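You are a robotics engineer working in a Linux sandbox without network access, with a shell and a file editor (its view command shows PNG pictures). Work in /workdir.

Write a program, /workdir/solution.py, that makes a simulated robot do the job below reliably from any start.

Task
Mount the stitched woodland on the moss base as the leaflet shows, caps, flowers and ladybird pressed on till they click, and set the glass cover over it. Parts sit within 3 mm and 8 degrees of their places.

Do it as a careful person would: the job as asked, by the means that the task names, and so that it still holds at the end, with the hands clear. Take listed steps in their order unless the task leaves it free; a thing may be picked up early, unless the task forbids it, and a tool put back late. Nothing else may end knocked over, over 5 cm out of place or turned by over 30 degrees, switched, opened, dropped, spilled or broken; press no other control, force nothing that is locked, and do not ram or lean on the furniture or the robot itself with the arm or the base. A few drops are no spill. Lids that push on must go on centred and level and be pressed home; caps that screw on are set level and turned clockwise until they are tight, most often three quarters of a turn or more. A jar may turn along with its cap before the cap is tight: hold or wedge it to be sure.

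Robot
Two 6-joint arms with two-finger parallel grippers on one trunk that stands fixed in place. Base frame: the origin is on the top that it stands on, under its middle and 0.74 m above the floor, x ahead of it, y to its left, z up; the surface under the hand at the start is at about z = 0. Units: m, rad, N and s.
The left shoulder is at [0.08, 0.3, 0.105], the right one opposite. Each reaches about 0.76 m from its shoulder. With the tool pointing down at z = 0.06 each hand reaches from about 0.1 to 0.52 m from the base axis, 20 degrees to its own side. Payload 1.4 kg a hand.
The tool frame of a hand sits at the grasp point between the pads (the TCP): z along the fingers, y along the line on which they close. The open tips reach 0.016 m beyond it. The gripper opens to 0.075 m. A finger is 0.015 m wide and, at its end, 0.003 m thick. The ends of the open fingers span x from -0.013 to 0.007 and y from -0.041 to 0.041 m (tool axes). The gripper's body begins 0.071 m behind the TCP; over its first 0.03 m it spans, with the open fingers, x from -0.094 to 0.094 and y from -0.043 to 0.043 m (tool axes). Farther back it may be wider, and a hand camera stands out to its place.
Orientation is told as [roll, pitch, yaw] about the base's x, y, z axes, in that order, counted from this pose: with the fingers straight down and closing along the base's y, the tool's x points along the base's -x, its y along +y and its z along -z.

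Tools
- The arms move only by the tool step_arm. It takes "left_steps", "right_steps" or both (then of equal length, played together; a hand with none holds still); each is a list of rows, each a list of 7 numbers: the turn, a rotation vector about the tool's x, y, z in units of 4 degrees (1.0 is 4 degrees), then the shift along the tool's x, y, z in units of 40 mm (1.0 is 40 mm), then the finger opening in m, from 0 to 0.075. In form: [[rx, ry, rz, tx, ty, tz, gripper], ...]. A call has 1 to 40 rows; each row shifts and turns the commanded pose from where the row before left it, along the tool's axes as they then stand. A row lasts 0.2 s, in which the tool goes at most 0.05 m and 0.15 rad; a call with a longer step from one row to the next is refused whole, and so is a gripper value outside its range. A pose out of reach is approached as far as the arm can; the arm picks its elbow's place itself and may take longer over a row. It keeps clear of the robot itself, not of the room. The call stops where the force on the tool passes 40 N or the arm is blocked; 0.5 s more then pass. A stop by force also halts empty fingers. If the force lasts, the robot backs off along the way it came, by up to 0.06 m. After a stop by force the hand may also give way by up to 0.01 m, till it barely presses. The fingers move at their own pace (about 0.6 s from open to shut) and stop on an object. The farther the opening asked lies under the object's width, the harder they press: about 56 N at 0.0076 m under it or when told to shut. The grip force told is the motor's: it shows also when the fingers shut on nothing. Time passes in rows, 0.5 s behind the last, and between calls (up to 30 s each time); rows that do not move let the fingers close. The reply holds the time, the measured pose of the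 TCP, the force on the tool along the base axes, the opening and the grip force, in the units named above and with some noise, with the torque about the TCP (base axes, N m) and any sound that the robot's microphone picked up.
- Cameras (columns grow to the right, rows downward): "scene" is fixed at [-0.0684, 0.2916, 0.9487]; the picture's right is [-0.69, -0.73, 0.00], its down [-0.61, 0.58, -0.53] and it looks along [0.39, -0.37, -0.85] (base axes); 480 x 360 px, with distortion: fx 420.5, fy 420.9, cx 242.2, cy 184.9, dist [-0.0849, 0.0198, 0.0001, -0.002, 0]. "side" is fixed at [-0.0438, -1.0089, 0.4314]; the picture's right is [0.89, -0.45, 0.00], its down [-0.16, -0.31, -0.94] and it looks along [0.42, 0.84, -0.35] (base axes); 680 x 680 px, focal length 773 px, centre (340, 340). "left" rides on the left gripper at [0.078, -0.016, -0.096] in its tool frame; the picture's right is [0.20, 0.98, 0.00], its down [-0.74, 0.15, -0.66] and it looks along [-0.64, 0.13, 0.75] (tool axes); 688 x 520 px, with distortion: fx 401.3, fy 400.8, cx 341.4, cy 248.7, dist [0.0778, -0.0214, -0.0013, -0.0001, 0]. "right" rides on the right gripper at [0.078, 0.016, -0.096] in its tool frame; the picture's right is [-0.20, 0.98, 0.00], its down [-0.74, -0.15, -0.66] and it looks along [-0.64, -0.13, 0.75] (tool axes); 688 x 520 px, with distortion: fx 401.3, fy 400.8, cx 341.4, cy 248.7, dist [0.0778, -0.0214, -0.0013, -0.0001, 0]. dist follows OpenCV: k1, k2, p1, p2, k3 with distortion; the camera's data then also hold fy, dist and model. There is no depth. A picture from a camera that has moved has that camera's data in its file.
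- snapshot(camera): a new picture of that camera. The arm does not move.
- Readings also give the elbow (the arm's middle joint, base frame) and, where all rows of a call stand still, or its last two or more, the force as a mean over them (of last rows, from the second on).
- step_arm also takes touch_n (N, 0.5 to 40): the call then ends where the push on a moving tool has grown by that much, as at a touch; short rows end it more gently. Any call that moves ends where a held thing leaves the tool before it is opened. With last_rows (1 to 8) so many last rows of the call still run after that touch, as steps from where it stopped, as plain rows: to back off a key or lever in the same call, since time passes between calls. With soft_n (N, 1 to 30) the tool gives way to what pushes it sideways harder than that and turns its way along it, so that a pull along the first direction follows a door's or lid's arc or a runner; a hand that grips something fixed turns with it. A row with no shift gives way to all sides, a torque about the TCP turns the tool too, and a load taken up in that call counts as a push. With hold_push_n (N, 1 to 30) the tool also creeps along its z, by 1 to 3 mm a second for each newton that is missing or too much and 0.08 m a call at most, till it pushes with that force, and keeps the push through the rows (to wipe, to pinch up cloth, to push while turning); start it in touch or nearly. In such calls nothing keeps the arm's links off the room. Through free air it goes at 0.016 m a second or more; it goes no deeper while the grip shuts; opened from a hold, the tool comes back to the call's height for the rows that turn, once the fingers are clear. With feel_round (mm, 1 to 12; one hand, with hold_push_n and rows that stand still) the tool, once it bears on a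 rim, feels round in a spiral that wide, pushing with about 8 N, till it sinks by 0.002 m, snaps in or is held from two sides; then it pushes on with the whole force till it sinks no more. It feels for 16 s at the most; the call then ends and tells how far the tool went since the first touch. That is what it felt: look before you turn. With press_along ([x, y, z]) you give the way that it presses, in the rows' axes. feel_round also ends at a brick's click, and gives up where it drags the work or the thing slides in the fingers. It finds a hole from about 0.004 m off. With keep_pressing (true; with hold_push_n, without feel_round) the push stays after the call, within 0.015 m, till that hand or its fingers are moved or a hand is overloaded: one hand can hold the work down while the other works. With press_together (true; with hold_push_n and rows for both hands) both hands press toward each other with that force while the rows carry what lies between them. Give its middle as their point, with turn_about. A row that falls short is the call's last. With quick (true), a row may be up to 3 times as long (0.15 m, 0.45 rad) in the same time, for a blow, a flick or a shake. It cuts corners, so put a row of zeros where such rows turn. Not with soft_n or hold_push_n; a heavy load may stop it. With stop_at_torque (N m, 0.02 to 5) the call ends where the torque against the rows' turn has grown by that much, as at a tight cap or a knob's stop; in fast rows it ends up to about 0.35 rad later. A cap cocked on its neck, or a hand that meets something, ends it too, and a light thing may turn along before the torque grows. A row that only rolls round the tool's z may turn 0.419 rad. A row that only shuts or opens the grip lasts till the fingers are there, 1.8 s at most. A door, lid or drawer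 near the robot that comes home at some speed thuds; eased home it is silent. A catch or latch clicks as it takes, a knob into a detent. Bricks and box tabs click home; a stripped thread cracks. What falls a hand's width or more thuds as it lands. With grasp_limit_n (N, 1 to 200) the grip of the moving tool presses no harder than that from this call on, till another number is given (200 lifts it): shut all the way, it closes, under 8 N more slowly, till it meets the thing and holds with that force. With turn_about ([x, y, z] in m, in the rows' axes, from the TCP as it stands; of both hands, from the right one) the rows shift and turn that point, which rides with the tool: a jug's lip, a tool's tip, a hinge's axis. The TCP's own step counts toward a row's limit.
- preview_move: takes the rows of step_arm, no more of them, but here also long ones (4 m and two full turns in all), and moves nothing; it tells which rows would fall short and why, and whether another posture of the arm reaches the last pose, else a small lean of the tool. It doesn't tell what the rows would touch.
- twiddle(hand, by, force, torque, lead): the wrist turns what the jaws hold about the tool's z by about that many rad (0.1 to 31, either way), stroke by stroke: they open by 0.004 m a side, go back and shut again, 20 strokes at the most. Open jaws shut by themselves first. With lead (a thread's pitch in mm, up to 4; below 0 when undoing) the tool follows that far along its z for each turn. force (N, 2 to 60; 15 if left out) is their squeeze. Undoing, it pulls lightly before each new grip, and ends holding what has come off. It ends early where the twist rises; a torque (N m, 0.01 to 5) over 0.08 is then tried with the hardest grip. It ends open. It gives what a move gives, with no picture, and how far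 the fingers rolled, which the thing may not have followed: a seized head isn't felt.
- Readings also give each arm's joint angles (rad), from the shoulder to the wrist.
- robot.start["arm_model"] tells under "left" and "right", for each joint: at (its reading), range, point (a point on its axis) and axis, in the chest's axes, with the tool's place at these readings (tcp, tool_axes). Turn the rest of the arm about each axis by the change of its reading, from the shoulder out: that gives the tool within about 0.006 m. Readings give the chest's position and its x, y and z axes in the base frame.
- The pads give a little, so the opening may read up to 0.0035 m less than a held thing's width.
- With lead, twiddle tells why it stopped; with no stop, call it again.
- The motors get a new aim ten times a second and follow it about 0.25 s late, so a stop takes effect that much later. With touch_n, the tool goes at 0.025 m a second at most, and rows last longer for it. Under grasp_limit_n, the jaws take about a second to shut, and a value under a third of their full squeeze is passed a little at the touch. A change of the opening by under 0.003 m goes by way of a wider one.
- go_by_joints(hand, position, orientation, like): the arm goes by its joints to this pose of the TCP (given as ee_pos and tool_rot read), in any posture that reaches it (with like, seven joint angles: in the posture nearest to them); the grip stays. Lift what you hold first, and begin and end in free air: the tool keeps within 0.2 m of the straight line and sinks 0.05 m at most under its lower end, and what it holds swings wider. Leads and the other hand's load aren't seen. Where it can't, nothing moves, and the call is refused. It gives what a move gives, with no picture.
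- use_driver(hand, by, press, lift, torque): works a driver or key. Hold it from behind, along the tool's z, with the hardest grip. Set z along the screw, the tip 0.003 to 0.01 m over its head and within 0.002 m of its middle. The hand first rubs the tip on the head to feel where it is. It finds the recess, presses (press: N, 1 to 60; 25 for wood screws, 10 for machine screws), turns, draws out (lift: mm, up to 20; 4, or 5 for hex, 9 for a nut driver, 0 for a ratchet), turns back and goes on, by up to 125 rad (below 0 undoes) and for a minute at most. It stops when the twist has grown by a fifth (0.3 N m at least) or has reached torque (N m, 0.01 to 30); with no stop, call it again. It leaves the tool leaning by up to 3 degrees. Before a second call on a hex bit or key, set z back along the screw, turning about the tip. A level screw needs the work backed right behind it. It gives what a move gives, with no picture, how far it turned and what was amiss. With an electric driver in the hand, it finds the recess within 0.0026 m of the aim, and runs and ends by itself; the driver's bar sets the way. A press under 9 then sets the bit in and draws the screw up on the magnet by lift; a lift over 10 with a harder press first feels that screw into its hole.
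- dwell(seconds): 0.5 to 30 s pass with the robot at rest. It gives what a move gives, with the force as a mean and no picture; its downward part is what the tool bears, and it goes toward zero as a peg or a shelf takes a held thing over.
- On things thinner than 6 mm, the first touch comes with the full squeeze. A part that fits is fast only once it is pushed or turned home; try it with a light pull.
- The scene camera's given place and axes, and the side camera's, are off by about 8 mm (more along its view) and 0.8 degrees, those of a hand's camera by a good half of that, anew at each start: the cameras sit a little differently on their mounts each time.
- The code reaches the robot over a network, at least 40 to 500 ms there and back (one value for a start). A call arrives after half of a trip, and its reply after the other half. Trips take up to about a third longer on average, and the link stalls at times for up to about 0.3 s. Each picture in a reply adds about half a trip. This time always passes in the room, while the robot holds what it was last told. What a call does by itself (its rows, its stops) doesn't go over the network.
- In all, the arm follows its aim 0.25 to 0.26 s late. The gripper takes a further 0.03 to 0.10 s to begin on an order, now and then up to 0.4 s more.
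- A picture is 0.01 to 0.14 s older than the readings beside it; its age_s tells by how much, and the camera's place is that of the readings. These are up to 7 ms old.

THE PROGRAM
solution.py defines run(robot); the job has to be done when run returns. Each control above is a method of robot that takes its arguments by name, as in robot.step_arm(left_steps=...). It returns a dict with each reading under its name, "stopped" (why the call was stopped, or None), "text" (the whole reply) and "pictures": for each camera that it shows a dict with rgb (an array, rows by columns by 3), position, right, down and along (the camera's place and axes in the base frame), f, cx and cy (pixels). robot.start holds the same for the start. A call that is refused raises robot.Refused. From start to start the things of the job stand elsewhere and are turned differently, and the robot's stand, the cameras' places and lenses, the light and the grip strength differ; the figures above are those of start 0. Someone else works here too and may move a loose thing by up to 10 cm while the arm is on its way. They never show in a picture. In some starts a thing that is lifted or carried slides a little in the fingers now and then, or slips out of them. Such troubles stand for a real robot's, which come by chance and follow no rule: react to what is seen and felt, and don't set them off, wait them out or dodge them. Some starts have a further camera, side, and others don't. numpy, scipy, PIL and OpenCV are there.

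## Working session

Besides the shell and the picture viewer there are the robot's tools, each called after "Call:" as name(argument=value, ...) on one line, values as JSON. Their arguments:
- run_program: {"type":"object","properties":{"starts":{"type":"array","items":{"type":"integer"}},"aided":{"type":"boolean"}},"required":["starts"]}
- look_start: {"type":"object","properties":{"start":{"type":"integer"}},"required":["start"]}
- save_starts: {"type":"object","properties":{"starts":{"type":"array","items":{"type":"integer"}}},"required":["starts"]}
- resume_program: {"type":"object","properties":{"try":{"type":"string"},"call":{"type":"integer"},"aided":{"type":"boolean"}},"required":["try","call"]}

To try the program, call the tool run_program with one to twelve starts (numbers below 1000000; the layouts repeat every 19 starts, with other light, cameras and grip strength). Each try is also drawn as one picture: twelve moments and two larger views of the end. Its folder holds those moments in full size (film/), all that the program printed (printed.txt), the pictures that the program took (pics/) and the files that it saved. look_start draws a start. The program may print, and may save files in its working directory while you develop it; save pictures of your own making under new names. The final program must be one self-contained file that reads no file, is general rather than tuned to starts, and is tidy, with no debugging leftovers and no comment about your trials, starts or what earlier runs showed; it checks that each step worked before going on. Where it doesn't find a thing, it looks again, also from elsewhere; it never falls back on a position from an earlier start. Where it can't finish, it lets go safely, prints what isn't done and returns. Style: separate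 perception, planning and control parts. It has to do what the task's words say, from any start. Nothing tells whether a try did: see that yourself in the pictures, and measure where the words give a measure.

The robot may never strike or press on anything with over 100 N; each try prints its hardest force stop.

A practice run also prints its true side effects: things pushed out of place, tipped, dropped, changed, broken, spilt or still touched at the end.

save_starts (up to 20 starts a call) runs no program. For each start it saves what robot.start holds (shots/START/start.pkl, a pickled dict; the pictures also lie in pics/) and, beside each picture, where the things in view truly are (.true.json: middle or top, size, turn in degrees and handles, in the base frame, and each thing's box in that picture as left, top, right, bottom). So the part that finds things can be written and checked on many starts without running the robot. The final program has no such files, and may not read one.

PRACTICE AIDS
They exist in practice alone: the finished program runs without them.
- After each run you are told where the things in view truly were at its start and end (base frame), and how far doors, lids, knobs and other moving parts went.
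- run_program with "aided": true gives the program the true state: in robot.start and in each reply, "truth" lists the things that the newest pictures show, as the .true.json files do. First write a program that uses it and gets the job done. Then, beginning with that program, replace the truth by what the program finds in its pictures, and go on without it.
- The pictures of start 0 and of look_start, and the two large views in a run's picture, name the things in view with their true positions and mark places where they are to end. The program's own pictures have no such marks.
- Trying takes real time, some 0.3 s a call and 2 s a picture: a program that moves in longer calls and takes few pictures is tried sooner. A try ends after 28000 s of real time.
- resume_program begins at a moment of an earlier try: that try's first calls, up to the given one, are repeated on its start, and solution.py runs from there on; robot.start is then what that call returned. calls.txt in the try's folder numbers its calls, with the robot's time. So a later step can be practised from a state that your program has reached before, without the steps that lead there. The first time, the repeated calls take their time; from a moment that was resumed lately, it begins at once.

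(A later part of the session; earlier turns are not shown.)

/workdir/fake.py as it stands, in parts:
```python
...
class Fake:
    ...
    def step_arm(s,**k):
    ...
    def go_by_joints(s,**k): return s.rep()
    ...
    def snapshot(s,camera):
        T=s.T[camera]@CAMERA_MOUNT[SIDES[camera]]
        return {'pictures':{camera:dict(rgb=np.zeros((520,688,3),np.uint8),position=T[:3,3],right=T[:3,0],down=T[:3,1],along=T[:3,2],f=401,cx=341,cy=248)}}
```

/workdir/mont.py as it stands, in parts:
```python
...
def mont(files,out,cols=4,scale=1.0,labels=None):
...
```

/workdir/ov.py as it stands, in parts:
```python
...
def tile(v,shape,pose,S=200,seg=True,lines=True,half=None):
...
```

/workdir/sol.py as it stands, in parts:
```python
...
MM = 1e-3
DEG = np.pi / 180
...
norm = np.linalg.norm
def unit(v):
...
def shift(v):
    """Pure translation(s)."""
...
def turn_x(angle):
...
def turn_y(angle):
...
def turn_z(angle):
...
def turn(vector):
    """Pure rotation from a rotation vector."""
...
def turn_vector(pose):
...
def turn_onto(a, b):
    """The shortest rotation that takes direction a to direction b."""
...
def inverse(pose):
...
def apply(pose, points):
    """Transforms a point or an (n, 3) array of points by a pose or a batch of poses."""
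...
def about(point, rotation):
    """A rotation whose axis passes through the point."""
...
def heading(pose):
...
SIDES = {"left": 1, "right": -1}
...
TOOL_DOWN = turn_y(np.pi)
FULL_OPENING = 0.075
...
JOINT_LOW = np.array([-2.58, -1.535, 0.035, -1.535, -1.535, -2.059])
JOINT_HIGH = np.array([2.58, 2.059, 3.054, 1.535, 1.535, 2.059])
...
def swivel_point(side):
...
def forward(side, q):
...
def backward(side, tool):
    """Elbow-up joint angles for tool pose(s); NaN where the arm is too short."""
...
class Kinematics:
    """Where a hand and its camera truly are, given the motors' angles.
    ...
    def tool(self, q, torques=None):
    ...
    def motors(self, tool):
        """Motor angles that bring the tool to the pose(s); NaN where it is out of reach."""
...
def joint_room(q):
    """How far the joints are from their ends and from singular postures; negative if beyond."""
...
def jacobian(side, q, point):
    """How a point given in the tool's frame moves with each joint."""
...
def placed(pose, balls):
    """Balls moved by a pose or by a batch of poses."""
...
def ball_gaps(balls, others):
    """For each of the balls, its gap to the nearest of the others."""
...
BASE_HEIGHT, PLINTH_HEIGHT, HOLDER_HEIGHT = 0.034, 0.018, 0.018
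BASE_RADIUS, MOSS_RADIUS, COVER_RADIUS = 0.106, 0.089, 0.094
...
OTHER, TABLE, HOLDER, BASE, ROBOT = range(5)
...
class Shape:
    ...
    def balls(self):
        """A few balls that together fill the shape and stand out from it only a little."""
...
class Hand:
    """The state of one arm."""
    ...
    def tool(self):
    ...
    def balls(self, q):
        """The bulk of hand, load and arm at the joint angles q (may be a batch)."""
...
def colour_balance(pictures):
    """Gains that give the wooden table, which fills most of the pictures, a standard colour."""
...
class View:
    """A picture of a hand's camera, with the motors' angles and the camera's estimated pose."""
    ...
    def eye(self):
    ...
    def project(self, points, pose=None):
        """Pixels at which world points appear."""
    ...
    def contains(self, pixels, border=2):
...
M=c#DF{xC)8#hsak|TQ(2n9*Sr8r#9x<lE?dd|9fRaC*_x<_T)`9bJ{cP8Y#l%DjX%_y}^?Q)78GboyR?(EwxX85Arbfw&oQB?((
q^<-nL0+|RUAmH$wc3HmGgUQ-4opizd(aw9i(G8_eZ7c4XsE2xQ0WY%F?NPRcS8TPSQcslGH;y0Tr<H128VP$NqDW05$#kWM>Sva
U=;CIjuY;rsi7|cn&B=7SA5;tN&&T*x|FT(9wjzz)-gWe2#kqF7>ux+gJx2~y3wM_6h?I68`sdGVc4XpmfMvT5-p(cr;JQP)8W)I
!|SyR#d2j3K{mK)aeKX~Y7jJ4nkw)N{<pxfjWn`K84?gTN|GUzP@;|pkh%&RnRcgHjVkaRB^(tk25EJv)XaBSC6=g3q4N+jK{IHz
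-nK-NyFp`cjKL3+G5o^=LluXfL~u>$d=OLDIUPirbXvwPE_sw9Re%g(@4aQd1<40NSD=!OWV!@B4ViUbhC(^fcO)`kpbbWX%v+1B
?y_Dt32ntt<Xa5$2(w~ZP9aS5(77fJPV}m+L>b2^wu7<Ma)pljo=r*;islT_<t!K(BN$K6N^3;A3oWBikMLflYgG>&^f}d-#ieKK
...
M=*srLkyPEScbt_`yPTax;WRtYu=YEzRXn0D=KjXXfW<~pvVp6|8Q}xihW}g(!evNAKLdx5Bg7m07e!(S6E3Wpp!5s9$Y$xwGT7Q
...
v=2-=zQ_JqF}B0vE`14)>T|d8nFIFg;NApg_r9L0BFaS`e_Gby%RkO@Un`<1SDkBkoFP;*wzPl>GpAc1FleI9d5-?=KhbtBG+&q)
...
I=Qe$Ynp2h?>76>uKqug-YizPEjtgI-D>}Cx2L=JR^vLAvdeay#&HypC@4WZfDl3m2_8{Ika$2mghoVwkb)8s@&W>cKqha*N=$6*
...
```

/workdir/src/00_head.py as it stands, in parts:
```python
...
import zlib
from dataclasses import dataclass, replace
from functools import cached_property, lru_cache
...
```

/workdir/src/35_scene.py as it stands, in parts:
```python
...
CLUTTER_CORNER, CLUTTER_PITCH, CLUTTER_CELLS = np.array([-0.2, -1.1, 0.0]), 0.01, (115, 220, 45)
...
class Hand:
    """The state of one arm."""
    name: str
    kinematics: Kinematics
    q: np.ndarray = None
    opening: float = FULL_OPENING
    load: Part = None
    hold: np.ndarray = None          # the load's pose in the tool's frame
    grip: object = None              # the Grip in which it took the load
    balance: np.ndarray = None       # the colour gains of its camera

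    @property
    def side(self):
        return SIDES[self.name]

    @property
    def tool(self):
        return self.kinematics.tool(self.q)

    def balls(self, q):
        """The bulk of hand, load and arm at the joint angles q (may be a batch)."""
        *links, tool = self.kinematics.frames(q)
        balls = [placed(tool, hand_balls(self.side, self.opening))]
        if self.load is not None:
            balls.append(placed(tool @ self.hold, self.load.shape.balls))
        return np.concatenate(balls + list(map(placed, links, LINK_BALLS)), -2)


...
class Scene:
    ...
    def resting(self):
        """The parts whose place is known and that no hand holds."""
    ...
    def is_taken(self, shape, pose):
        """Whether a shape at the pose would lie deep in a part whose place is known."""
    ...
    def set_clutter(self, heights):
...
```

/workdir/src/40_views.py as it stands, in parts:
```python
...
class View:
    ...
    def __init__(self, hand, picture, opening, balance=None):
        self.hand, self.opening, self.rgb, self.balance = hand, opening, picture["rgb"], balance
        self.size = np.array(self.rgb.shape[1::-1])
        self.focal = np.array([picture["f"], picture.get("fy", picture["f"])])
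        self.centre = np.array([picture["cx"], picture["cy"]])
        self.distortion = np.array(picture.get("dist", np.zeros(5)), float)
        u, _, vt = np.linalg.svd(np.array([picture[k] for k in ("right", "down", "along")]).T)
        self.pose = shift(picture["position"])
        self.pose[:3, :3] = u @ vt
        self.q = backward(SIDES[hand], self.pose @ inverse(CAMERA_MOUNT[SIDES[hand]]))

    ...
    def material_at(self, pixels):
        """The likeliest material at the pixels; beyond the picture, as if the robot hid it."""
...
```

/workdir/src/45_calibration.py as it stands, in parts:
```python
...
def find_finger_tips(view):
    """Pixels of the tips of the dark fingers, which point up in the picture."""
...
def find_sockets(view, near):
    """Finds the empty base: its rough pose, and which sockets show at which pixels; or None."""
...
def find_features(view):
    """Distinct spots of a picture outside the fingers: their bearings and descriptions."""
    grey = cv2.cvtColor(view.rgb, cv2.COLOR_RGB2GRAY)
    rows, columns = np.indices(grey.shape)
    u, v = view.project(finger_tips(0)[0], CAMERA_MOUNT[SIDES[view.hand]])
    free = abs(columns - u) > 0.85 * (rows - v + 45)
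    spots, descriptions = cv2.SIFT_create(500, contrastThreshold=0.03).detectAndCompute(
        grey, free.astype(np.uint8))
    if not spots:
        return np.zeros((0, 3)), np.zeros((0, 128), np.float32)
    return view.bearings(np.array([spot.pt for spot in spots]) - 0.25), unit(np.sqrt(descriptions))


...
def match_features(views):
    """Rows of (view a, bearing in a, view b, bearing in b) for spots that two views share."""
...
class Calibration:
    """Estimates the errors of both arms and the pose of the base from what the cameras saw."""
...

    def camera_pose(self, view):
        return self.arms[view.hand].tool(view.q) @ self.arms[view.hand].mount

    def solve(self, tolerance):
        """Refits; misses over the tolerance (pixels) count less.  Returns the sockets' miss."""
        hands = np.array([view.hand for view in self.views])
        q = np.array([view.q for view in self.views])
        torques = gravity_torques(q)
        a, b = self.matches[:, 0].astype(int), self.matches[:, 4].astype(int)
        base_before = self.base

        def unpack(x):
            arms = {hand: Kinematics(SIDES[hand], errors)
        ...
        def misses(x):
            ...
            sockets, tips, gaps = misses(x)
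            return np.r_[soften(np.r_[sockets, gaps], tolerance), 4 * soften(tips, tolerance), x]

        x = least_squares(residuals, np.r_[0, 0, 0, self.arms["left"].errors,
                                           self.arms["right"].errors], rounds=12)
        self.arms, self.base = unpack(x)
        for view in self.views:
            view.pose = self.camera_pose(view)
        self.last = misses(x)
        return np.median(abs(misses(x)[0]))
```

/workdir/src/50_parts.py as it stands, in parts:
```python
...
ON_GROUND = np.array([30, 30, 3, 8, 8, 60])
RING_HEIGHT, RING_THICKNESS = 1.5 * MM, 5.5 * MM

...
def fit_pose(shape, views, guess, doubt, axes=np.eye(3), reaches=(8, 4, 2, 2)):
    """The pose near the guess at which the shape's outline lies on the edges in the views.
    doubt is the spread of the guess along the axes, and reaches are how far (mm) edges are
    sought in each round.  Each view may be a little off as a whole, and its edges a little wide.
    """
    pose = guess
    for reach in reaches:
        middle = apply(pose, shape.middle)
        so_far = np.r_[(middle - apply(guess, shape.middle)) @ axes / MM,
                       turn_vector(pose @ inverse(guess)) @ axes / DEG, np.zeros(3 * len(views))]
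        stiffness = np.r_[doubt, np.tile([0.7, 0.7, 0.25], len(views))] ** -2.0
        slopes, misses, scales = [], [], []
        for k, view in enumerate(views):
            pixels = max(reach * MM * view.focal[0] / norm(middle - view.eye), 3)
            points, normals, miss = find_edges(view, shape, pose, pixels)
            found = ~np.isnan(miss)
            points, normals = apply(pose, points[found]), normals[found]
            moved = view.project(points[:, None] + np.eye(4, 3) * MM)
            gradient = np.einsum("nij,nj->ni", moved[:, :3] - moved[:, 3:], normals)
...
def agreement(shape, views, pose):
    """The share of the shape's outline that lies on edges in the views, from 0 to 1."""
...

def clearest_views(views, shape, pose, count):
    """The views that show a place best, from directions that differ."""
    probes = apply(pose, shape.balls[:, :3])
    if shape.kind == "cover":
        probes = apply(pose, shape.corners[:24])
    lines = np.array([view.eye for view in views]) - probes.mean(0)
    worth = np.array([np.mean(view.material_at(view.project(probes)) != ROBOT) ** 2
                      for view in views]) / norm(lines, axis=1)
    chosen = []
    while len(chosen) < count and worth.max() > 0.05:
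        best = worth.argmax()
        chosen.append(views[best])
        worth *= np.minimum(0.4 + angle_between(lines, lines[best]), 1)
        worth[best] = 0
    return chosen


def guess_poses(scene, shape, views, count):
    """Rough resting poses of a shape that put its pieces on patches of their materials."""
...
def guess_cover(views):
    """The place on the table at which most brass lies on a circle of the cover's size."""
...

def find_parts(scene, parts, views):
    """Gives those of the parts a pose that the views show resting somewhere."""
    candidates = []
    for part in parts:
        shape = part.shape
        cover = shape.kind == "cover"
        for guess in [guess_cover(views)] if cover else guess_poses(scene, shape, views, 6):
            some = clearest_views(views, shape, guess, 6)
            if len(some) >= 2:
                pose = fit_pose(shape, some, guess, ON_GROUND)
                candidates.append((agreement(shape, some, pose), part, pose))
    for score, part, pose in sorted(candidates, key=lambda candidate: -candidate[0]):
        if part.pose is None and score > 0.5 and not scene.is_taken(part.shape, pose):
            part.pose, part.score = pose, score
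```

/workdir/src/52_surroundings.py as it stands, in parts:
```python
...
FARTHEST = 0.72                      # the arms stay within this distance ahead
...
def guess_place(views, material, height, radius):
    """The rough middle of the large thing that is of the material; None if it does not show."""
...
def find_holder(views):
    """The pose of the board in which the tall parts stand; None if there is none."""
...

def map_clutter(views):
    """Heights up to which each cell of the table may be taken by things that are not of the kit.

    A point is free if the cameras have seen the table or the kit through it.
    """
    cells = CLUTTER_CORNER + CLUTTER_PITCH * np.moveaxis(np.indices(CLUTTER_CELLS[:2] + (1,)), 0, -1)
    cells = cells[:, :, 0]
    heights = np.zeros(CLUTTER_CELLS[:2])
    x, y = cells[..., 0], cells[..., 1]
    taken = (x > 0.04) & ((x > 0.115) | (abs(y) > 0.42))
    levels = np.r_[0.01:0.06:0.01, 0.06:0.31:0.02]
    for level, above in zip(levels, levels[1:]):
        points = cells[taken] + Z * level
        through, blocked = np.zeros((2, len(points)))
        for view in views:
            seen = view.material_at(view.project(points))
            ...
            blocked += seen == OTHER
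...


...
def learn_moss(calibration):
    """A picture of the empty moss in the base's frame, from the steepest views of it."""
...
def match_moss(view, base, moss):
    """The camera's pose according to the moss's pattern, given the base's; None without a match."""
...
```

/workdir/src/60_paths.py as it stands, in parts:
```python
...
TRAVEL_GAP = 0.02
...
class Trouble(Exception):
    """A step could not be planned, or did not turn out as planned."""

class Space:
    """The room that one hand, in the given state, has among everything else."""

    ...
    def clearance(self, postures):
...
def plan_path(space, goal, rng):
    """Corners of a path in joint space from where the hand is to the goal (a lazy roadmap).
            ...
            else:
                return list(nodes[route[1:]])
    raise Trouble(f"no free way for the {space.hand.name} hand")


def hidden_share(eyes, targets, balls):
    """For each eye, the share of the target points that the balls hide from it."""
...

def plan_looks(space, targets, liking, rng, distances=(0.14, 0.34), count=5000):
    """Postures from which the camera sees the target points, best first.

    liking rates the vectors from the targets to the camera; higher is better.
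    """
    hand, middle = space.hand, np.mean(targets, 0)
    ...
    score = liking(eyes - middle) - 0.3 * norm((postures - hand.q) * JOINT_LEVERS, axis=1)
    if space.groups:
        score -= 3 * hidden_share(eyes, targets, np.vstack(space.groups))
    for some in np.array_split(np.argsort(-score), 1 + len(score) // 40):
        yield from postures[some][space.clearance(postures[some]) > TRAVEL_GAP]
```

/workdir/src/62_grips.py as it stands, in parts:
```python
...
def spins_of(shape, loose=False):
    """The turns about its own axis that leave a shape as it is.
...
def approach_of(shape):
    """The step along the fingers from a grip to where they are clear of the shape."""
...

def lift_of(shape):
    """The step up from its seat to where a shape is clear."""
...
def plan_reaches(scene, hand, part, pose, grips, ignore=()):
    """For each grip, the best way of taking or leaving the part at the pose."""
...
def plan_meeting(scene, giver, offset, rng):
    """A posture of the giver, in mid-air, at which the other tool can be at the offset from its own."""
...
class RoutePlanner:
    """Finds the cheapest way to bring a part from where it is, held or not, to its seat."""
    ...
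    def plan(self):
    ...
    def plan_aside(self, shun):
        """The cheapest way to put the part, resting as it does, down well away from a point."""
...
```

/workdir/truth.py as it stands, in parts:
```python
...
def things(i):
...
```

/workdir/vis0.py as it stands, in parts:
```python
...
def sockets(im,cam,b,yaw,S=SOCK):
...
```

```bash
cd /workdir; cat > t13.py <<'E'
from dev0 import *
from fake import Fake
from mont import mont
import truth
R=np.memmap('nn/real2.u8',np.uint8,'r').reshape(-1,520,688,4);M={1:R[3,...,3]==4,-1:R[-3,...,3]==4}
P=np.stack(np.broadcast_arrays(np.arange(.7,-.05,-.01)[:,None],np.arange(.95,-.8,-.01)[None],.01),-1);I=[]
T=np.array([t['centre'] for n in range(19) for t in truth.things(n)])
for SV in ([((-.9,-.15,.6,1.35),(.11,1.36,1.42,-.7,-1.65)),((.8,0,-.7),(.1,1.35,1.42,0,0)),((-1.3,-.6,.15,.9),(.02,1.5,1.38,.85,1.7))],
  [((-.9,-.15,.6,1.35),(.03,1.28,1.45,-.7,-1.65)),((1.5,.75,0,-.75),(-.12,1.44,1.45,0,0)),((-1.3,-.55,.2,.95),(-.08,1.45,1.42,.85,1.7))],
  [((-.9,-.15,.6,1.35),(.03,1.28,1.45,-.7,-1.65)),((.9,.1),(.35,.95,.75,0,0)),((1.4,.1,-1.),(-.12,1.44,1.45,0,0)),((-1.3,-.55,.2,.95),(-.08,1.45,1.42,.85,1.7))]):
    F=np.zeros(P.shape[:2]+(3,3));n=0
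    for name,s in SIDES.items():
        h=Hand(name,Kinematics(s),opening=0)
        for sw,r in SV:
            for a in sw:
                q=np.r_[a,r]*[s,1,1,1,s,s];v=View(name,Fake().snapshot(name)['pictures'][name],0);v.pose=h.kinematics.tool(q)@h.kinematics.mount;px=v.project(P);c=np.clip(px,0,[687,519]).astype(int)
                ok=v.contains(px,10)&~M[s][c[...,1],c[...,0]];u=unit(P-v.eye);F+=(ok/np.sum((P-v.eye)**2,-1))[...,None,None]*(np.eye(3)-u[...,None]*u[...,None,:]);n=n+ok
            b=h.balls(q);print((b[:,2]-b[:,3]).min().round(3),end=' ')
    e=np.linalg.eigvalsh(F)[...,0];im=cv2.applyColorMap(np.clip(np.sqrt(e.clip(0))*60,0,255).astype(np.uint8),2).repeat(3,0).repeat(3,1)
    for t in T: cv2.circle(im,(int((.95-t[1])*300),int((.7-t[0])*300)),1,(255,255,255))
    I.append(im);k=(((.7-T[:,0])*100).astype(int),((.95-T[:,1])*100).astype(int));print(np.sort(n[k])[:12],np.sort(e[k])[:8])
mont(I,'v/a.png',3)
E
python3 t13.py; tail -1 tmp/train3.log
```

```text
0.17 0.171 0.171 0.17 0.171 0.171 [1 1 1 1 1 1 2 2 2 2 2 2] [-0.    -0.     0.     0.     0.     0.     0.111  0.259]
0.171 0.17 0.171 0.171 0.17 0.171 [1 1 1 2 2 2 2 2 2 2 2 2] [-0.     0.     0.     0.012  0.012  0.296  0.3    0.313]
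0.171 0.164 0.17 0.171 0.171 0.164 0.17 0.171 [1 1 1 2 2 2 2 2 2 3 3 3] [-0.     0.     0.     0.012  0.012  0.296  0.3    0.313]
2500 479 0.2862
```

```bash
cd /workdir; cat > src/70_arm.py <<'E'
# =============================================================================================
# Control: moving the arms
# =============================================================================================

class Arm:
    """Moves one arm and keeps its Hand in the scene up to date.

    The joints are soft and have friction: each trails its aim by a dead band, and presses in
    proportion to how far the aim lies beyond that.
    """

    TRAIL_FORTH = np.array([4.2, 16, 10, 9, 11, 10]) * MM
    TRAIL_BACK = np.array([-4.5, -21, -17, -10, -11, -10]) * MM
    JERK = np.array([1.2, 4, 4, 2, 2.5]) * MM                        # the least a joint can move
    GEAR_PLAY = np.array([0.48, 0.05, 0.035, 0.045, 0.07, 0.13])     # as shares of the trail
    STIFFNESS = np.array([80, 80, 80, 10, 10, 10])                   # N m per rad

    def __init__(self, robot, hand):
        self.robot, self.hand, self.name, self.side = robot, hand, hand.name, hand.side
        self.aim = self.motors = self.read_motors(robot.start)
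        self.fingers = float(np.clip(robot.start[f"{self.name}_width"], 0, FULL_OPENING))
        self.aim_known = False
        self.note(robot.start)

    def read_motors(self, reply):
        roll, pitch, yaw = reply[f"{self.name}_tool_rot"]
        return backward(self.side, shift(reply[f"{self.name}_ee_pos"])
                        @ turn_z(yaw) @ turn_y(pitch) @ turn_x(roll) @ TOOL_DOWN)

    def note(self, reply):
        self.reply = reply
        self.motors = self.read_motors(reply)
        if reply.get("stopped"):
            self.aim, self.aim_known = self.motors, False
        self.hand.q = self.motors - self.GEAR_PLAY * self.trail
        self.hand.opening = reply[f"{self.name}_width"]

    @property
    def trail(self):
        return np.clip(self.aim - self.motors, 1.5 * self.TRAIL_BACK, 1.5 * self.TRAIL_FORTH)

    def steps(self, aims):
        """The turn and the shift of the tool from each aim to the next."""
        tools = forward(self.side, aims)
        return np.array([np.r_[turn_vector(step), step[:3, 3]]
                         for step in inverse(tools[:-1]) @ tools[1:]])

    def lengths(self, aims):
        steps = self.steps(aims)
        return np.maximum(norm(steps[:, :3], axis=1) / 3, norm(steps[:, 3:], axis=1))

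    def send(self, aims, **options):
        """Plays joint aims, one a row.  Raises Trouble if the robot stops or falls short."""
        aims = np.vstack([self.aim, *aims])
        aims = np.vstack([np.linspace(a, b, 2 + int(length / 0.045))[1:]
                          for a, b, length in zip(aims, aims[1:], self.lengths(aims))])
        for first in range(0, len(aims), 40):
            some = np.vstack([self.aim, aims[first:first + 40]])
            rows = self.steps(some) / np.repeat([4 * DEG, 0.04], 3)
            options[f"{self.name}_steps"] = [[*row, self.fingers] for row in rows.tolist()]
            reply = self.robot.step_arm(**options)
            self.aim = some[-1]
            self.note(reply)
            if reply.get("stopped"):
                raise Trouble(reply["stopped"])
            if f"{self.name} hand out of reach" in reply["text"]:
                self.aim, self.aim_known = self.motors, False
                raise Trouble(f"the {self.name} hand fell short of its aim")

    def fix_aim(self):
        """Gives the arm an absolute aim where it stands, as rows only ever change the aim."""
        q, side = np.clip(self.motors, JOINT_LOW + 0.02, JOINT_HIGH - 0.02), self.side
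        tool = forward(side, q)
        r = tool @ TOOL_DOWN
        angles = [np.arctan2(r[2, 1], r[2, 2]), -np.arcsin(r[2, 0]), np.arctan2(r[1, 0], r[0, 0])]
        like = [-side * q[0], q[1], 0, q[2], q[3], side * q[4] + np.pi / 2, -side * q[5]]
        with suppress(self.robot.Refused):
            reply = self.robot.go_by_joints(hand=self.name, position=tool[:3, 3].tolist(),
                                            orientation=list(map(float, angles)),
                                            like=list(map(float, like)))
            self.aim, self.aim_known = q, True
            self.note(reply)

    def ramp(self, start, end, pace):
        """Joint aims from start to end, eased, no row being longer than the pace (m)."""
        count = 2 + int(12 * self.lengths(np.linspace(start, end, 13)).max() / pace)
        speeds = np.r_[1, [2] * (count - 2), 1, 0.3]
        return list(start + (end - start) * (np.cumsum(speeds) / speeds.sum())[:, None])

    def ahead(self, move):
        """How far the aim must lead each joint for it to make the move."""
        lead = np.where(move > 0, self.TRAIL_FORTH, self.TRAIL_BACK)
        return np.where(abs(move) > 1.5 * MM, lead, 0.7 * self.trail)

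    def follow(self, corners):
        """Goes by way of the joint angles, and comes to rest at the last."""
        corners = [self.aim, *corners]
        corners[-1] = corners[-1] + 0.7 * self.ahead(corners[-1] - corners[-2])
        pace = 0.04 if self.hand.load is None else 0.028
        self.send([aim for a, b in zip(corners, corners[1:]) for aim in self.ramp(a, b, pace)]
                  + 3 * corners[-1:])

    def glide(self, *tools, pace=6 * MM, force=(0, 0, 0)):
        """Moves the tool straight to each pose; at the last it may push with the force (N)."""
        poses = [self.hand.tool]
        for tool in tools:
            start = poses[-1]
            swing, way = turn_vector(inverse(start) @ tool), tool[:3, 3] - start[:3, 3]
            count = 2 + int(max(norm(way), norm(swing) / 6) / pace)
            poses += [shift(way * share) @ start @ turn(swing * share)
                      for share in np.linspace(0, 1, count + 1)[1:]]
        path = self.hand.kinematics.motors(np.array(poses))
        if np.isnan(path).any() or joint_room(path[-1]) < 0.015:
            raise Trouble(f"out of the {self.name} hand's reach")
        lead = self.ahead(np.diff(path, axis=0) * count)
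        aims = [self.motors + 0.8 * lead[0], *(path[1:] + lead * (1 + self.GEAR_PLAY))]
        push = jacobian(self.side, path[-1], 0.011 * Z).T @ force / self.STIFFNESS
        rising = np.linspace(0, 1, 2 + int(norm(force) / 5))[1:, None]
        self.send([*aims, *(aims[-1] + push * rising)])

    def settle(self, tool, point, tolerance):
        """Trims the arm until a point that rides with the tool is where the pose puts it.

        The height counts less, and each try uses the few joints that promise the best result.
        """
        weights = np.array([1, 1, 0.45])
        for _ in range(7):
            miss = weights * (apply(tool, point) - apply(self.hand.tool, point))
            if norm(miss) < tolerance:
                return
            slopes, choices = weights[:, None] * jacobian(self.side, self.hand.q, point), []
            for used in itertools.product((0, 1), repeat=5):
                some = slopes[:, :5] * used
                move = np.linalg.solve(some.T @ some + 0.04 ** 2 * np.eye(5), some.T @ miss)
                left = np.r_[miss - some @ move, 0.04 * move, norm(some, axis=0) * self.JERK]
                choices.append((norm(left), np.r_[move, 0]))
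            move = min(choices[1:], key=lambda choice: choice[0])[1]
            lead = np.where(move > 0, np.maximum(self.trail, 0.8 * self.TRAIL_FORTH),
                            np.minimum(self.trail, 0.8 * self.TRAIL_BACK))
            taut = np.where(move == 0, self.motors + 0.9 * self.trail, self.motors + lead)
            self.send([taut, taut + move / 2, taut + move, taut + move])

    def relax(self):
        """Takes the tension out of the arm, so that it stays put when it lets go."""
        self.send(np.linspace(self.aim, self.motors, 4)[1:])

    def set_fingers(self, opening):
        opening = float(np.clip(opening, 0, FULL_OPENING))
        if opening != self.fingers:
            self.fingers = opening
            self.send([self.aim])

    def look(self):
        picture = self.robot.snapshot(camera=self.name)["pictures"][self.name]
        view = View(self.name, picture, self.hand.opening, self.hand.balance)
        self.motors = view.q
        self.hand.q = view.q = view.q - self.GEAR_PLAY * self.trail
        view.pose = self.hand.tool @ self.hand.kinematics.mount
        return view


class Arms:
    """Both arms, which make way for each other."""

    def __init__(self, robot, scene, rng):
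        self.scene, self.rng = scene, rng
        self.of = {hand: Arm(robot, hand) for hand in scene.hands.values()}

    def __iter__(self):
        return iter(self.of.values())

    def other(self, arm):
        return self.of[self.scene.other(arm.hand)]

    def travel(self, arm, goal, ignore=()):
        """Goes to the joint angles by a free way."""
        space = Space(self.scene, arm.hand, ignore)
        if not arm.aim_known and space.clearance(arm.hand.q[None])[0] > 5 * MM:
            arm.fix_aim()
        arm.follow(plan_path(space, goal, self.rng))

    def park(self, arm, swivel=0.8):
        self.travel(arm, np.array([swivel * arm.side, -0.3, 1.35, 1.3, 0, 0]))

    def go(self, arm, goal, ignore=()):
        """Travels, first sending the other arm aside if it is in the way."""
        other, balls = self.other(arm), arm.hand.balls(goal)
        for swivel in (0.8, 1.5):
            if ball_gaps(balls, other.hand.balls(other.hand.q)).min() > 2 * TRAVEL_GAP:
                with suppress(NoWay):
                    return self.travel(arm, goal, ignore)
            self.park(other, swivel)
        return self.travel(arm, goal, ignore)

    def aim_camera(self, arm, targets, liking, distances, ignore=()):
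        """Brings the camera to where it sees the target points; False if it cannot."""
        space = Space(self.scene, arm.hand)
        for q in itertools.islice(plan_looks(space, targets, liking, self.rng, distances, ignore), 3):
            with suppress(NoWay):
                self.travel(arm, q)
                return True
        return False


E
cat > src/75_watching.py <<'E'
# =============================================================================================
# Control: looking for things with the hands' cameras
# =============================================================================================

# Postures of the left arm, high over everything, in which its camera covers the table.
SURVEY = np.array([(swivel, *rest) for swivels, rest in (
    ((0.75, 1.5), (-0.12, 1.44, 1.45, 0, 0)),
    ((1.35, 0.6, -0.15, -0.9), (0.03, 1.28, 1.45, -0.7, -1.65)),
    ((0, -0.75), (-0.12, 1.44, 1.45, 0, 0)),
    ((-1.3, -0.55, 0.2, 0.95), (-0.08, 1.45, 1.42, 0.85, 1.7))) for swivel in swivels])


def liking_for(elevation, others):
    """Rates lines of sight: short, near the elevation, and across the other ones."""
    def liking(lines):
        alike = abs(unit(lines) @ unit(np.reshape(others, (-1, 3))).T) ** 3
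        return (-4 * norm(lines, axis=1) - 1.5 * abs(np.arcsin(unit(lines)[:, 2]) - elevation)
                - alike.max(1, initial=0) - 0.2 * alike.sum(1))
    return liking


class Watcher:
    """Keeps the scene true to what the cameras see."""

    def __init__(self, scene, arms):
        self.scene, self.arms = scene, arms
        self.moss = None

    def survey(self):
        """Calibrates the arms and finds everything."""
        scene, views, tips = self.scene, [], []
        scene.set_clutter(unknown_clutter())
        for arm in self.arms:
            arm.follow([arm.aim - [0, 0.5, 0.05, 0, 0, 0]])
            tips.append(arm.look())
            self.arms.park(arm)
            tips.append(arm.look())
        for arm in self.arms:
            arm.set_fingers(0)
            own = list(self.sweep(arm))
            arm.hand.balance = colour_balance([view.rgb for view in own])
            for view in own:
                view.balance = arm.hand.balance
            views += own
        self.calibrate(views, tips)
        scene.holder = find_holder(views)
        scene.set_clutter(np.maximum(map_clutter(views), 0.19))
        self.seek(scene.parts, views)
        scene.set_clutter(map_clutter(views))

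    def sweep(self, arm):
        for q in SURVEY * [arm.side, 1, 1, 1, arm.side, arm.side]:
            self.arms.go(arm, q)
            yield arm.look()

    def calibrate(self, views, tips):
        """Looks at the empty base from many sides and fits the errors of both arms."""
        near = guess_place(views, BASE, BASE_HEIGHT, BASE_RADIUS)
        if near is None:
            raise Trouble("the moss base is not in sight")
        calibration = Calibration()
        for view in views:
            calibration.add(view, near)
        for arm in self.arms:
            arm.set_fingers(FULL_OPENING)
            lines = []
            while len(lines) < (6 if calibration.sightings(arm.name) >= 5 else 12) and \
                    self.arms.aim_camera(arm, near[None], liking_for(0.9, lines), (0.2, 0.6)):
                views.append(arm.look())
                tips.append(views[-1])
                calibration.add(views[-1], near)
                lines.append(views[-1].eye - near)
            arm.set_fingers(0)
            self.arms.park(arm)
        if not all(map(calibration.sightings, SIDES)):
            raise Trouble("the sockets of the moss base are not in sight")
        calibration.finish(tips)
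        self.scene.base, self.moss = calibration.base, learn_moss(calibration)
        for arm in self.arms:
            arm.hand.kinematics = calibration.arms[arm.name]
        for view in views:
            view.shed()

    def look_at(self, point, views, distances=(0.2, 0.6)):
        """A new view of the point, from another side than the views; None if there is none."""
        lines = [view.eye - point for view in views if view.material_at(view.project(point)) != ROBOT]
        for arm in sorted(self.arms, key=lambda arm: norm(point - swivel_point(arm.side))):
            if arm.hand.load is None and self.arms.aim_camera(arm, point[None] + 0.02 * Z,
                                                              liking_for(1.0, lines), distances):
                return arm.look()
        return None

    def seek(self, parts, views, near=None, patience=14):
        """Looks about until the parts are found and seen from sides that differ enough."""
        scene, tried = self.scene, []
        while True:
            for part in parts:
                part.pose = None
            hints = find_parts(scene, parts, views) if views else []
            parts = [part for part in parts
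                     if part.pose is None or not is_well_seen(part, views)]
            if not parts or len(tried) >= patience:
                return
            hints += [part.middle for part in parts if part.pose is not None]
            for _ in range(1 if hints else 2):
                tried.append(next_place(scene, views, hints, tried, near))
                view = self.look_at(tried[-1], views)
                views += [view.shed()] if view else []

    def anchored(self, arm):
        """A view whose pose is corrected by the moss, and whether that could be done."""
        view = arm.look()
        view.pose = arm.hand.drift @ view.pose
        pose = match_moss(view, self.scene.base, self.moss)
        if pose is not None:
            view.pose, view.doubt = pose, 0.3
            arm.hand.drift = pose @ inverse(arm.hand.tool @ arm.hand.kinematics.mount)
        else:
            view.doubt = 4.0
        return view, pose is not None

    def post_observer(self, arm, part):
        """Brings the other arm's camera to where it sees the seat across this arm's line of sight."""
        seat, observer = self.scene.seat(part), self.arms.other(arm)
        targets = seat[:3, 3] + np.outer([0.014, 0.024, 0.036], Z)
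        own = apply(arm.hand.tool, arm.hand.kinematics.mount[:3, 3]) - seat[:3, 3]
        observer.set_fingers(0)
        observer.hand.drift = np.eye(4)
        self.arms.aim_camera(observer, targets, liking_for(0.55, own), (0.16, 0.55),
                             [part, self.scene.bearer(part)])

    def both_views(self, arm):
        """Anchored views of the base from the arm and from the observer."""
        views, anchored = zip(self.anchored(arm), self.anchored(self.arms.other(arm)))
        if not any(anchored):
            raise BaseMoved("the moss base is not where it was")
        return views

    def measure_load(self, arm, views):
        """Refits how the part lies in the hand."""
        hand, part = arm.hand, arm.hand.load
        tool = hand.drift @ hand.tool
        part.pose, score = fit_held(part.shape, views, tool, hand.hold)
        hand.hold = inverse(tool) @ part.pose
        return score


E
cat > src/80_skills.py <<'E'
# =============================================================================================
# Control: handling the parts
# =============================================================================================

PADS = 0.011 * Z                     # where the fingers hold a part, in the tool's frame


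class Handler:
    """Picks parts up, passes them on and puts them down or in their seats."""

    def __init__(self, scene, arms, watcher, rng):
        self.scene, self.arms, self.watcher, self.rng = scene, arms, watcher, rng

    def close_on(self, arm, part, grip, tool):
        """Moves in from the waiting pose, shuts the fingers and checks what they hold."""
        hand = arm.hand
        arm.glide(tool @ shift(0.7 * approach_of(part.shape)), tool)
        arm.settle(tool, PADS, 1.3 * MM)
        arm.set_fingers(0)
        if not -4.2 * MM < hand.opening - grip.width < 5 * MM:
            arm.set_fingers(grip.width + 0.012)
            arm.glide(tool @ shift(approach_of(part.shape)))
            raise Lost(f"the {arm.name} hand did not get hold of the {part.name}")
        x, _, z = apply(inverse(hand.tool) @ tool, PADS) - PADS
        deeper = apply(inverse(tool) @ part.pose, part.shape.middle)[2] \
            - apply(inverse(grip.pose), part.shape.middle)[2]
        hand.load, hand.grip, hand.hold = part, grip, shift([x, 0, z + deeper]) @ inverse(grip.pose)

    def let_go(self, arm, opening):
        """Opens the fingers and draws them back from the part."""
        hand, part = arm.hand, arm.hand.load
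        arm.relax()
        arm.set_fingers(opening)
        part.pose, hand.load = hand.drift @ hand.tool @ hand.hold, None
        arm.glide(hand.tool @ shift(approach_of(part.shape)))

    def pick(self, arm, part, route):
        hand, shape = arm.hand, part.shape
        hand.drift = np.eye(4)
        arm.set_fingers(route.pick.opening)
        self.arms.go(arm, hand.kinematics.motors(route.pick.tool @ shift(approach_of(shape))))
        view = arm.look()
        seen = fit_pose(shape, [view], part.pose, NEARLY_KNOWN)
        if agreement(shape, [view], seen) < 0.35:
            raise Lost(f"the {part.name} is not where it was")
        move, part.pose = shift(apply(seen - part.pose, apply(inverse(part.pose) @ route.pick.tool, PADS))), seen
        self.close_on(arm, part, route.grip, move @ route.pick.tool)
        arm.glide(shift(lift_of(shape)) @ hand.tool, pace=0.012 if shape.kind == "cover" else 6 * MM)
        self.watcher.measure_load(arm, [arm.look()])

    def carry_over(self, arm, pose):
        """Carries the load to just over the pose; returns how it is to be left there."""
        hand, part = arm.hand, arm.hand.load
        reach, = plan_reaches(self.scene, hand, part, pose, [replace(hand.grip, pose=inverse(hand.hold))])
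        if reach.tool is None:
            raise Trouble(f"no room for the {arm.name} hand to put the {part.name} down")
        self.arms.go(arm, hand.kinematics.motors(shift(lift_of(part.shape)) @ reach.tool))
        return reach

    def set_down(self, arm, spot):
        part = arm.hand.load
        reach = self.carry_over(arm, spot)
        arm.glide(shift(4 * MM * Z) @ reach.tool, pace=8 * MM)
        arm.glide(shift(-3 * MM * Z) @ reach.tool, pace=3 * MM)
        self.let_go(arm, reach.opening)
        view = arm.look()
        part.pose = fit_pose(part.shape, [view], spot, NEARLY_KNOWN)
        if agreement(part.shape, [view], part.pose) < 0.35:
            raise Lost(f"the {part.name} did not stay as it was put down")

    def hand_over(self, giver, grips):
        taker, part = self.arms.other(giver), giver.hand.load
        for grip in grips:
            meeting = plan_meeting(self.scene, giver.hand, giver.hand.hold @ grip.pose, self.rng)
            if meeting is not None:
                break
        else:
            raise Trouble(f"the hands cannot meet at the {part.name}")
        giver.hand.drift = taker.hand.drift = np.eye(4)
        self.arms.go(giver, meeting)
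        taker.set_fingers(grip.width + 0.016)
        self.watcher.measure_load(giver, [giver.look()])
        self.arms.travel(taker, taker.hand.kinematics.motors(part.pose @ grip.pose @ shift(-0.035 * Z)))
        part.pose = fit_pose(part.shape, [taker.look()], part.pose, NEARLY_KNOWN)
        self.close_on(taker, part, grip, part.pose @ grip.pose)
        self.let_go(giver, giver.hand.opening + 9 * MM)
        self.watcher.measure_load(taker, [taker.look()])

    def tool_for(self, arm, height):
        """The tool pose that puts the load upright at the height over its seat."""
        hand, part = arm.hand, arm.hand.load
        goal = nearest_alike(part.shape, self.scene.seat(part), hand.drift @ hand.tool @ hand.hold)
        return inverse(hand.drift) @ goal @ shift(Z * height) @ inverse(hand.hold)

    def offset(self, arm):
        """Where the load's foot is in the frame of its seat."""
        hand = arm.hand
        return (inverse(self.scene.seat(hand.load)) @ hand.drift @ hand.tool @ hand.hold)[:3, 3]

    def measure(self, arm):
        views, bearer = self.watcher.both_views(arm), self.scene.bearer(arm.hand.load)
        if bearer:
            bearer.pose = fit_pose(bearer.shape, views, bearer.pose, SEATED, reaches=(3, 2))
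        self.watcher.measure_load(arm, views)

    def mount(self, arm):
        hand, part = arm.hand, arm.hand.load
        entry = entry_of(part.shape)
        reach = self.carry_over(arm, self.scene.seat(part))
        self.watcher.post_observer(arm, part)
        self.measure(arm)
        for _ in range(4):
            arm.glide(self.tool_for(arm, entry + 4 * MM))
            self.measure(arm)
            arm.settle(self.tool_for(arm, entry + 2.5 * MM), hand.hold[:3, 3], 0.7 * MM)
            arm.glide(self.tool_for(arm, entry - 7 * MM), pace=3 * MM)
            if self.offset(arm)[2] < entry - 3 * MM:
                arm.glide(self.tool_for(arm, 0), pace=3 * MM, force=-15 * Z)
            self.measure(arm)
            if norm(self.offset(arm)) < 2 * MM:
                break
        else:
            arm.glide(self.tool_for(arm, lift_of(part.shape)[2]))
            raise Trouble(f"the {part.name} did not go home")
        self.let_go(arm, reach.opening)
        self.check_seated(part, self.watcher.both_views(arm))

    def check_seated(self, part, views):
        part.pose = fit_pose(part.shape, views, part.pose, NEARLY_KNOWN)
        seat = nearest_alike(part.shape, self.scene.seat(part), part.pose)
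        part.mounted = (agreement(part.shape, views, part.pose) > 0.3
                        and norm(part.middle - apply(seat, part.shape.middle)) < 3 * MM
                        and norm(turn_vector(inverse(seat) @ part.pose)) < 8 * DEG)
        if not part.mounted:
            raise Lost(f"the {part.name} does not sit in its place")


E
cat > src/90_job.py <<'E'
# =============================================================================================
# The job
# =============================================================================================

class Job:
    MOST_FAILURES = 6

    def __init__(self, robot):
        self.scene, self.rng = Scene(), np.random.default_rng(0)
        self.arms = Arms(robot, self.scene, self.rng)
        self.watcher = Watcher(self.scene, self.arms)
        self.handler = Handler(self.scene, self.arms, self.watcher, self.rng)

    def follow(self, part, route):
        """Does the next stage of the route."""
        arm = self.arms.of[route.hand]
        if route.pick:
            self.handler.pick(arm, part, route)
        elif route.takers:
            self.handler.hand_over(arm, route.takers)
        elif route.spot is not None:
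            self.handler.set_down(arm, route.spot)
        else:
            self.handler.mount(arm)

    def clear_way(self, part):
        """Puts aside a loose part that keeps the hands from this one."""
        loose = sorted((other for other in self.scene.resting()
                        if other is not part and not other.mounted),
                       key=lambda other: ball_gaps(placed(other.pose, other.shape.balls),
                                                   np.r_[part.middle, 0][None]).min())[:4]
        for blockers in [[other] for other in loose] + [loose[:2], loose]:
            if RoutePlanner(self.scene, part, self.rng, blockers).plan().hand:
                for blocker in blockers:
                    route = RoutePlanner(self.scene, blocker, self.rng).plan_aside(part.middle)
                    if route.hand:
                        self.follow(blocker, route)
                        return self.follow(blocker, replace(route, pick=None))
        raise Trouble(f"no hand can bring the {part.name} to its place")

    def recover(self, part, trouble):
        for arm in self.arms:
            hand = arm.hand
            if hand.load and hand.opening < max(hand.grip.width - 0.012, 0.5 * MM):
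                hand.load = None
                trouble = Lost()
        if isinstance(trouble, Lost) and part in self.scene.resting():
            self.watcher.seek([part], [], part.middle)

    def mount(self, part):
        while not part.mounted and part.pose is not None and part.failures < self.MOST_FAILURES:
            try:
                route = RoutePlanner(self.scene, part, self.rng).plan()
                if route.hand:
                    self.follow(part, route)
                else:
                    self.clear_way(part)
            except Trouble as trouble:
                print(f"Trying again: {trouble}.")
                part.failures += 1
                self.recover(part, trouble)


E
python3 - <<'E'
def sub(f,*pairs):
    s=open('src/'+f).read()
    for a,b in pairs:
        assert a in s,(f,a);s=s.replace(a,b)
    open('src/'+f,'w').write(s)
open('sub.py','w').write('''def sub(f,*pairs):
    f=f if '/' in f else '/workdir/src/'+f;s=open(f).read()
    for p in pairs:
        assert p[0] in s,(f,p[0])
        if len(p)==2: s=s.replace(*p)
        else: a=s.index(p[0]);b=s.index(p[1],a) if p[1] else len(s);s=s[:a]+p[2]+s[b:]
    open(f,'w').write(s)
''')
from sub import sub
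sub('00_head.py',("from dataclasses","from contextlib import suppress\nfrom dataclasses"),("dataclass, replace","dataclass, field, replace"))
sub('35_scene.py',("    balance: np","    drift: np.ndarray = field(default_factory=lambda: np.eye(4))     # its error against the base\n    balance: np"))
sub('40_views.py',("        self.size = np","        self.doubt = 0.7             # how far off the pose may be, in pixels\n        self.size = np"),('''    @property
    def labels''','''    def shed(self):
        """Keeps only the materials of the picture, which take far less memory."""
        self.segments, self.rgb = self.segments, None
        return self

    @property
    def labels'''))
sub('45_calibration.py',("    rows, columns = np.indices(grey.shape)","    spots, desc","    free = cv2.erode(np.uint8(view.labels != ROBOT), np.ones((9, 9))).repeat(2, 0).repeat(2, 1)\n"),("(\n        grey, free.astype(np.uint8))","(grey, free)"),("        self.last = misses(x)\n        return np.median(abs(misses(x)[0]))\n",""),("  Returns the sockets' miss.",""),
('''    def camera_pose(''','''    def add(self, view, near):
        """Takes in a view, and the sockets in it of the base, which is near the point."""
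        self.views.append(view)
        found = find_sockets(view, near) if view.contains(view.project(near)) else None
        if found:
            self.base = found[0]
            self.sockets.append((view, *found[1:]))

    def sightings(self, hand):
        return sum(view.hand == hand for view, _, _ in self.sockets)

    def finish(self, tip_views):
        """Fits the errors to the sockets and finger tips, and then to all spots that views share."""
        self.tips = [(view, find_finger_tips(view)) for view in tip_views]
        self.solve(50)
        self.solve(1.5)
        self.matches = match_features(self.views)
        self.solve(4)
        self.solve(1.2)

    def camera_pose('''))
sub('50_parts.py',("RING_HEIGHT, RING_T","NEARLY_KNOWN = np.array([2.5, 2.5, 1.5, 1.5, 1.5, 3])\nIN_HAND = np.array([2, 0.7, 2, 2, 5, 2])\nSEATED = np.array([0.4, 0.4, 0.2, 0.5, 0.5, 0.5])\nRING_HEIGHT, RING_T"),
("np.tile([0.7, 0.7, 0.25], len(views))]","np.ravel([(view.doubt, view.doubt, 0.25) for view in views])]"),
("def clearest_views(",'''def fit_held(shape, views, tool, hold):
    """The pose of a held shape, which may have swung round between the pads, and its agreement."""
    fits = []
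    for swing in DEG * np.array([0, -20, 20, -45, 45]):
        guess = tool @ about(0.011 * Z, turn_y(swing)) @ hold
        pose = fit_pose(shape, views, guess, IN_HAND, tool[:3, :3], (6, 3, 1.5, 1.5))
        fits.append((pose, agreement(shape, views, pose) - 0.08 * bool(swing)))
        if fits[-1][1] > 0.55:
            break
    return max(fits, key=lambda fit: fit[1])


def clearest_views('''),
("def find_parts(","",'''def find_parts(scene, parts, views):
    """Gives those of the parts a pose that the views show resting somewhere.

    Returns the places where the others may be.
    """
    candidates = []
    for part in parts:
        shape = part.shape
        cover = shape.kind == "cover"
        for guess in [guess_cover(views)] if cover else guess_poses(scene, shape, views, 6):
            some = clearest_views(views, shape, guess, 6)
            if some:
                pose = fit_pose(shape, some, guess, ON_GROUND)
                unlikely = 0.05 * (pose[2, 2] < 0.8 and not shape.has_peg) + 0.25 / len(some) ** 2
                candidates.append((agreement(shape, some, pose) - unlikely, part, pose))
    candidates.sort(key=lambda candidate: -candidate[0])
    hints = {}
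    for score, part, pose in candidates:
        if part.pose is None and score > 0.2 and not scene.is_taken(part.shape, pose):
            if score > 0.45:
                part.pose = pose
            else:
                hints.setdefault(part, apply(pose, part.shape.middle))
    return list(hints.values())


def is_well_seen(part, views):
    """Whether the views that agree on the part are near enough and far enough apart to fix it."""
    lines = [view.eye - part.middle for view in clearest_views(views, part.shape, part.pose, 6)
             if agreement(part.shape, [view], part.pose) > 0.3]
    knowledge = sum(((np.eye(3) - np.outer(unit(line), unit(line))) / (line @ line) for line in lines),
                    np.zeros((3, 3)))
    return np.linalg.eigvalsh(knowledge)[0] > 2


'''))
sub('52_surroundings.py',("def map_clutter(",'''def table_cells():
    indices = np.moveaxis(np.indices(CLUTTER_CELLS[:2] + (1,))[..., 0], 0, -1)
    return CLUTTER_CORNER + CLUTTER_PITCH * indices


def unknown_clutter():
    """Heights that nothing on the table is expected to pass."""
    return np.interp(table_cells()[..., 0], [0.6, FARTHEST - 0.01, FARTHEST], [0.19, 0.27, 0.45])


def map_clutter('''),("    cells = CLUTTER_CORNER + CLUTTER_PITCH * np.moveaxis","    heights = np.z","    cells = table_cells()\n"))
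sub('60_paths.py',('''class Space:''','''class NoWay(Trouble):
    """There is no free path."""


class Lost(Trouble):
    """A part is not where it was believed to be."""


class BaseMoved(Trouble):
    """The base is not where it was believed to be."""


class Space:'''),("raise Trouble(f\"no free way","raise NoWay(f\"no free way"),
("distances=(0.14, 0.34), count=5000):","distances, ignore=(), count=8000):"),("higher is better.\n","higher is better.  The parts to\n    ignore are those that are looked at.\n"),
("    if space.groups:\n","    for some in np.array_split(np.argsort(-score)","""    other = space.scene.other(hand)
    screens = Space(space.scene, hand, ignore, replace(other, load=None)).groups
    score -= 3 * hidden_share(eyes, targets, np.vstack(screens))
"""),("def plan_looks(",'''def next_place(scene, views, hints, tried, near):
    """Where to look next for a part: at a hint, or else where the table has been seen least."""
    def tries(points):
        return np.exp(-(cdist(points, np.reshape(tried, (-1, 3))) / 0.06) ** 2).sum(1)

    if hints and tries(np.array(hints)).min() < 1.5:
        return hints[tries(np.array(hints)).argmin()]
    cells = table_cells()[::2, ::2].reshape(-1, 3)
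    cells = cells[(cells[:, 0] > 0) & (norm(abs(cells) - 0.3 * Y, axis=1) < 0.75)]
    cells = cells[map_clutter(views)[tuple(np.rint((cells - CLUTTER_CORNER) / CLUTTER_PITCH)[:, :2].T.astype(int))] < 0.1] if near is None else cells
    seen = sum(view.material_at(view.project(cells)) != ROBOT for view in views) + 2 * tries(cells)
    near, spread = (scene.base[:3, 3], 0.4) if near is None else (near, 0.12)
    return cells[np.argmin(seen + norm(cells - near, axis=1) / spread)]


def plan_looks('''))
sub('62_grips.py',("def lift_of(",'''def entry_of(shape):
    """How far above its seat a shape begins to engage."""
    return MM * (12 if shape.has_peg else {"ladybird": 4, "cover": 16}.get(shape.kind, 7))


def nearest_alike(shape, seat, pose):
    """Of the poses in which the shape looks as it does at the seat, the one nearest to the pose."""
    if shape.is_round:
        upright = turn_onto(pose[:3, 2], seat[:3, 2]) @ pose
        return seat @ turn_z(heading(inverse(seat) @ upright))
    return max(seat @ spins_of(shape), key=lambda alike: alike[:3, 0] @ pose[:3, 0])


def lift_of('''))
E
python3 build.py; python3 -c "import sol"; tail -1 tmp/train3.log
```

```text
3000 584 0.2948
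```

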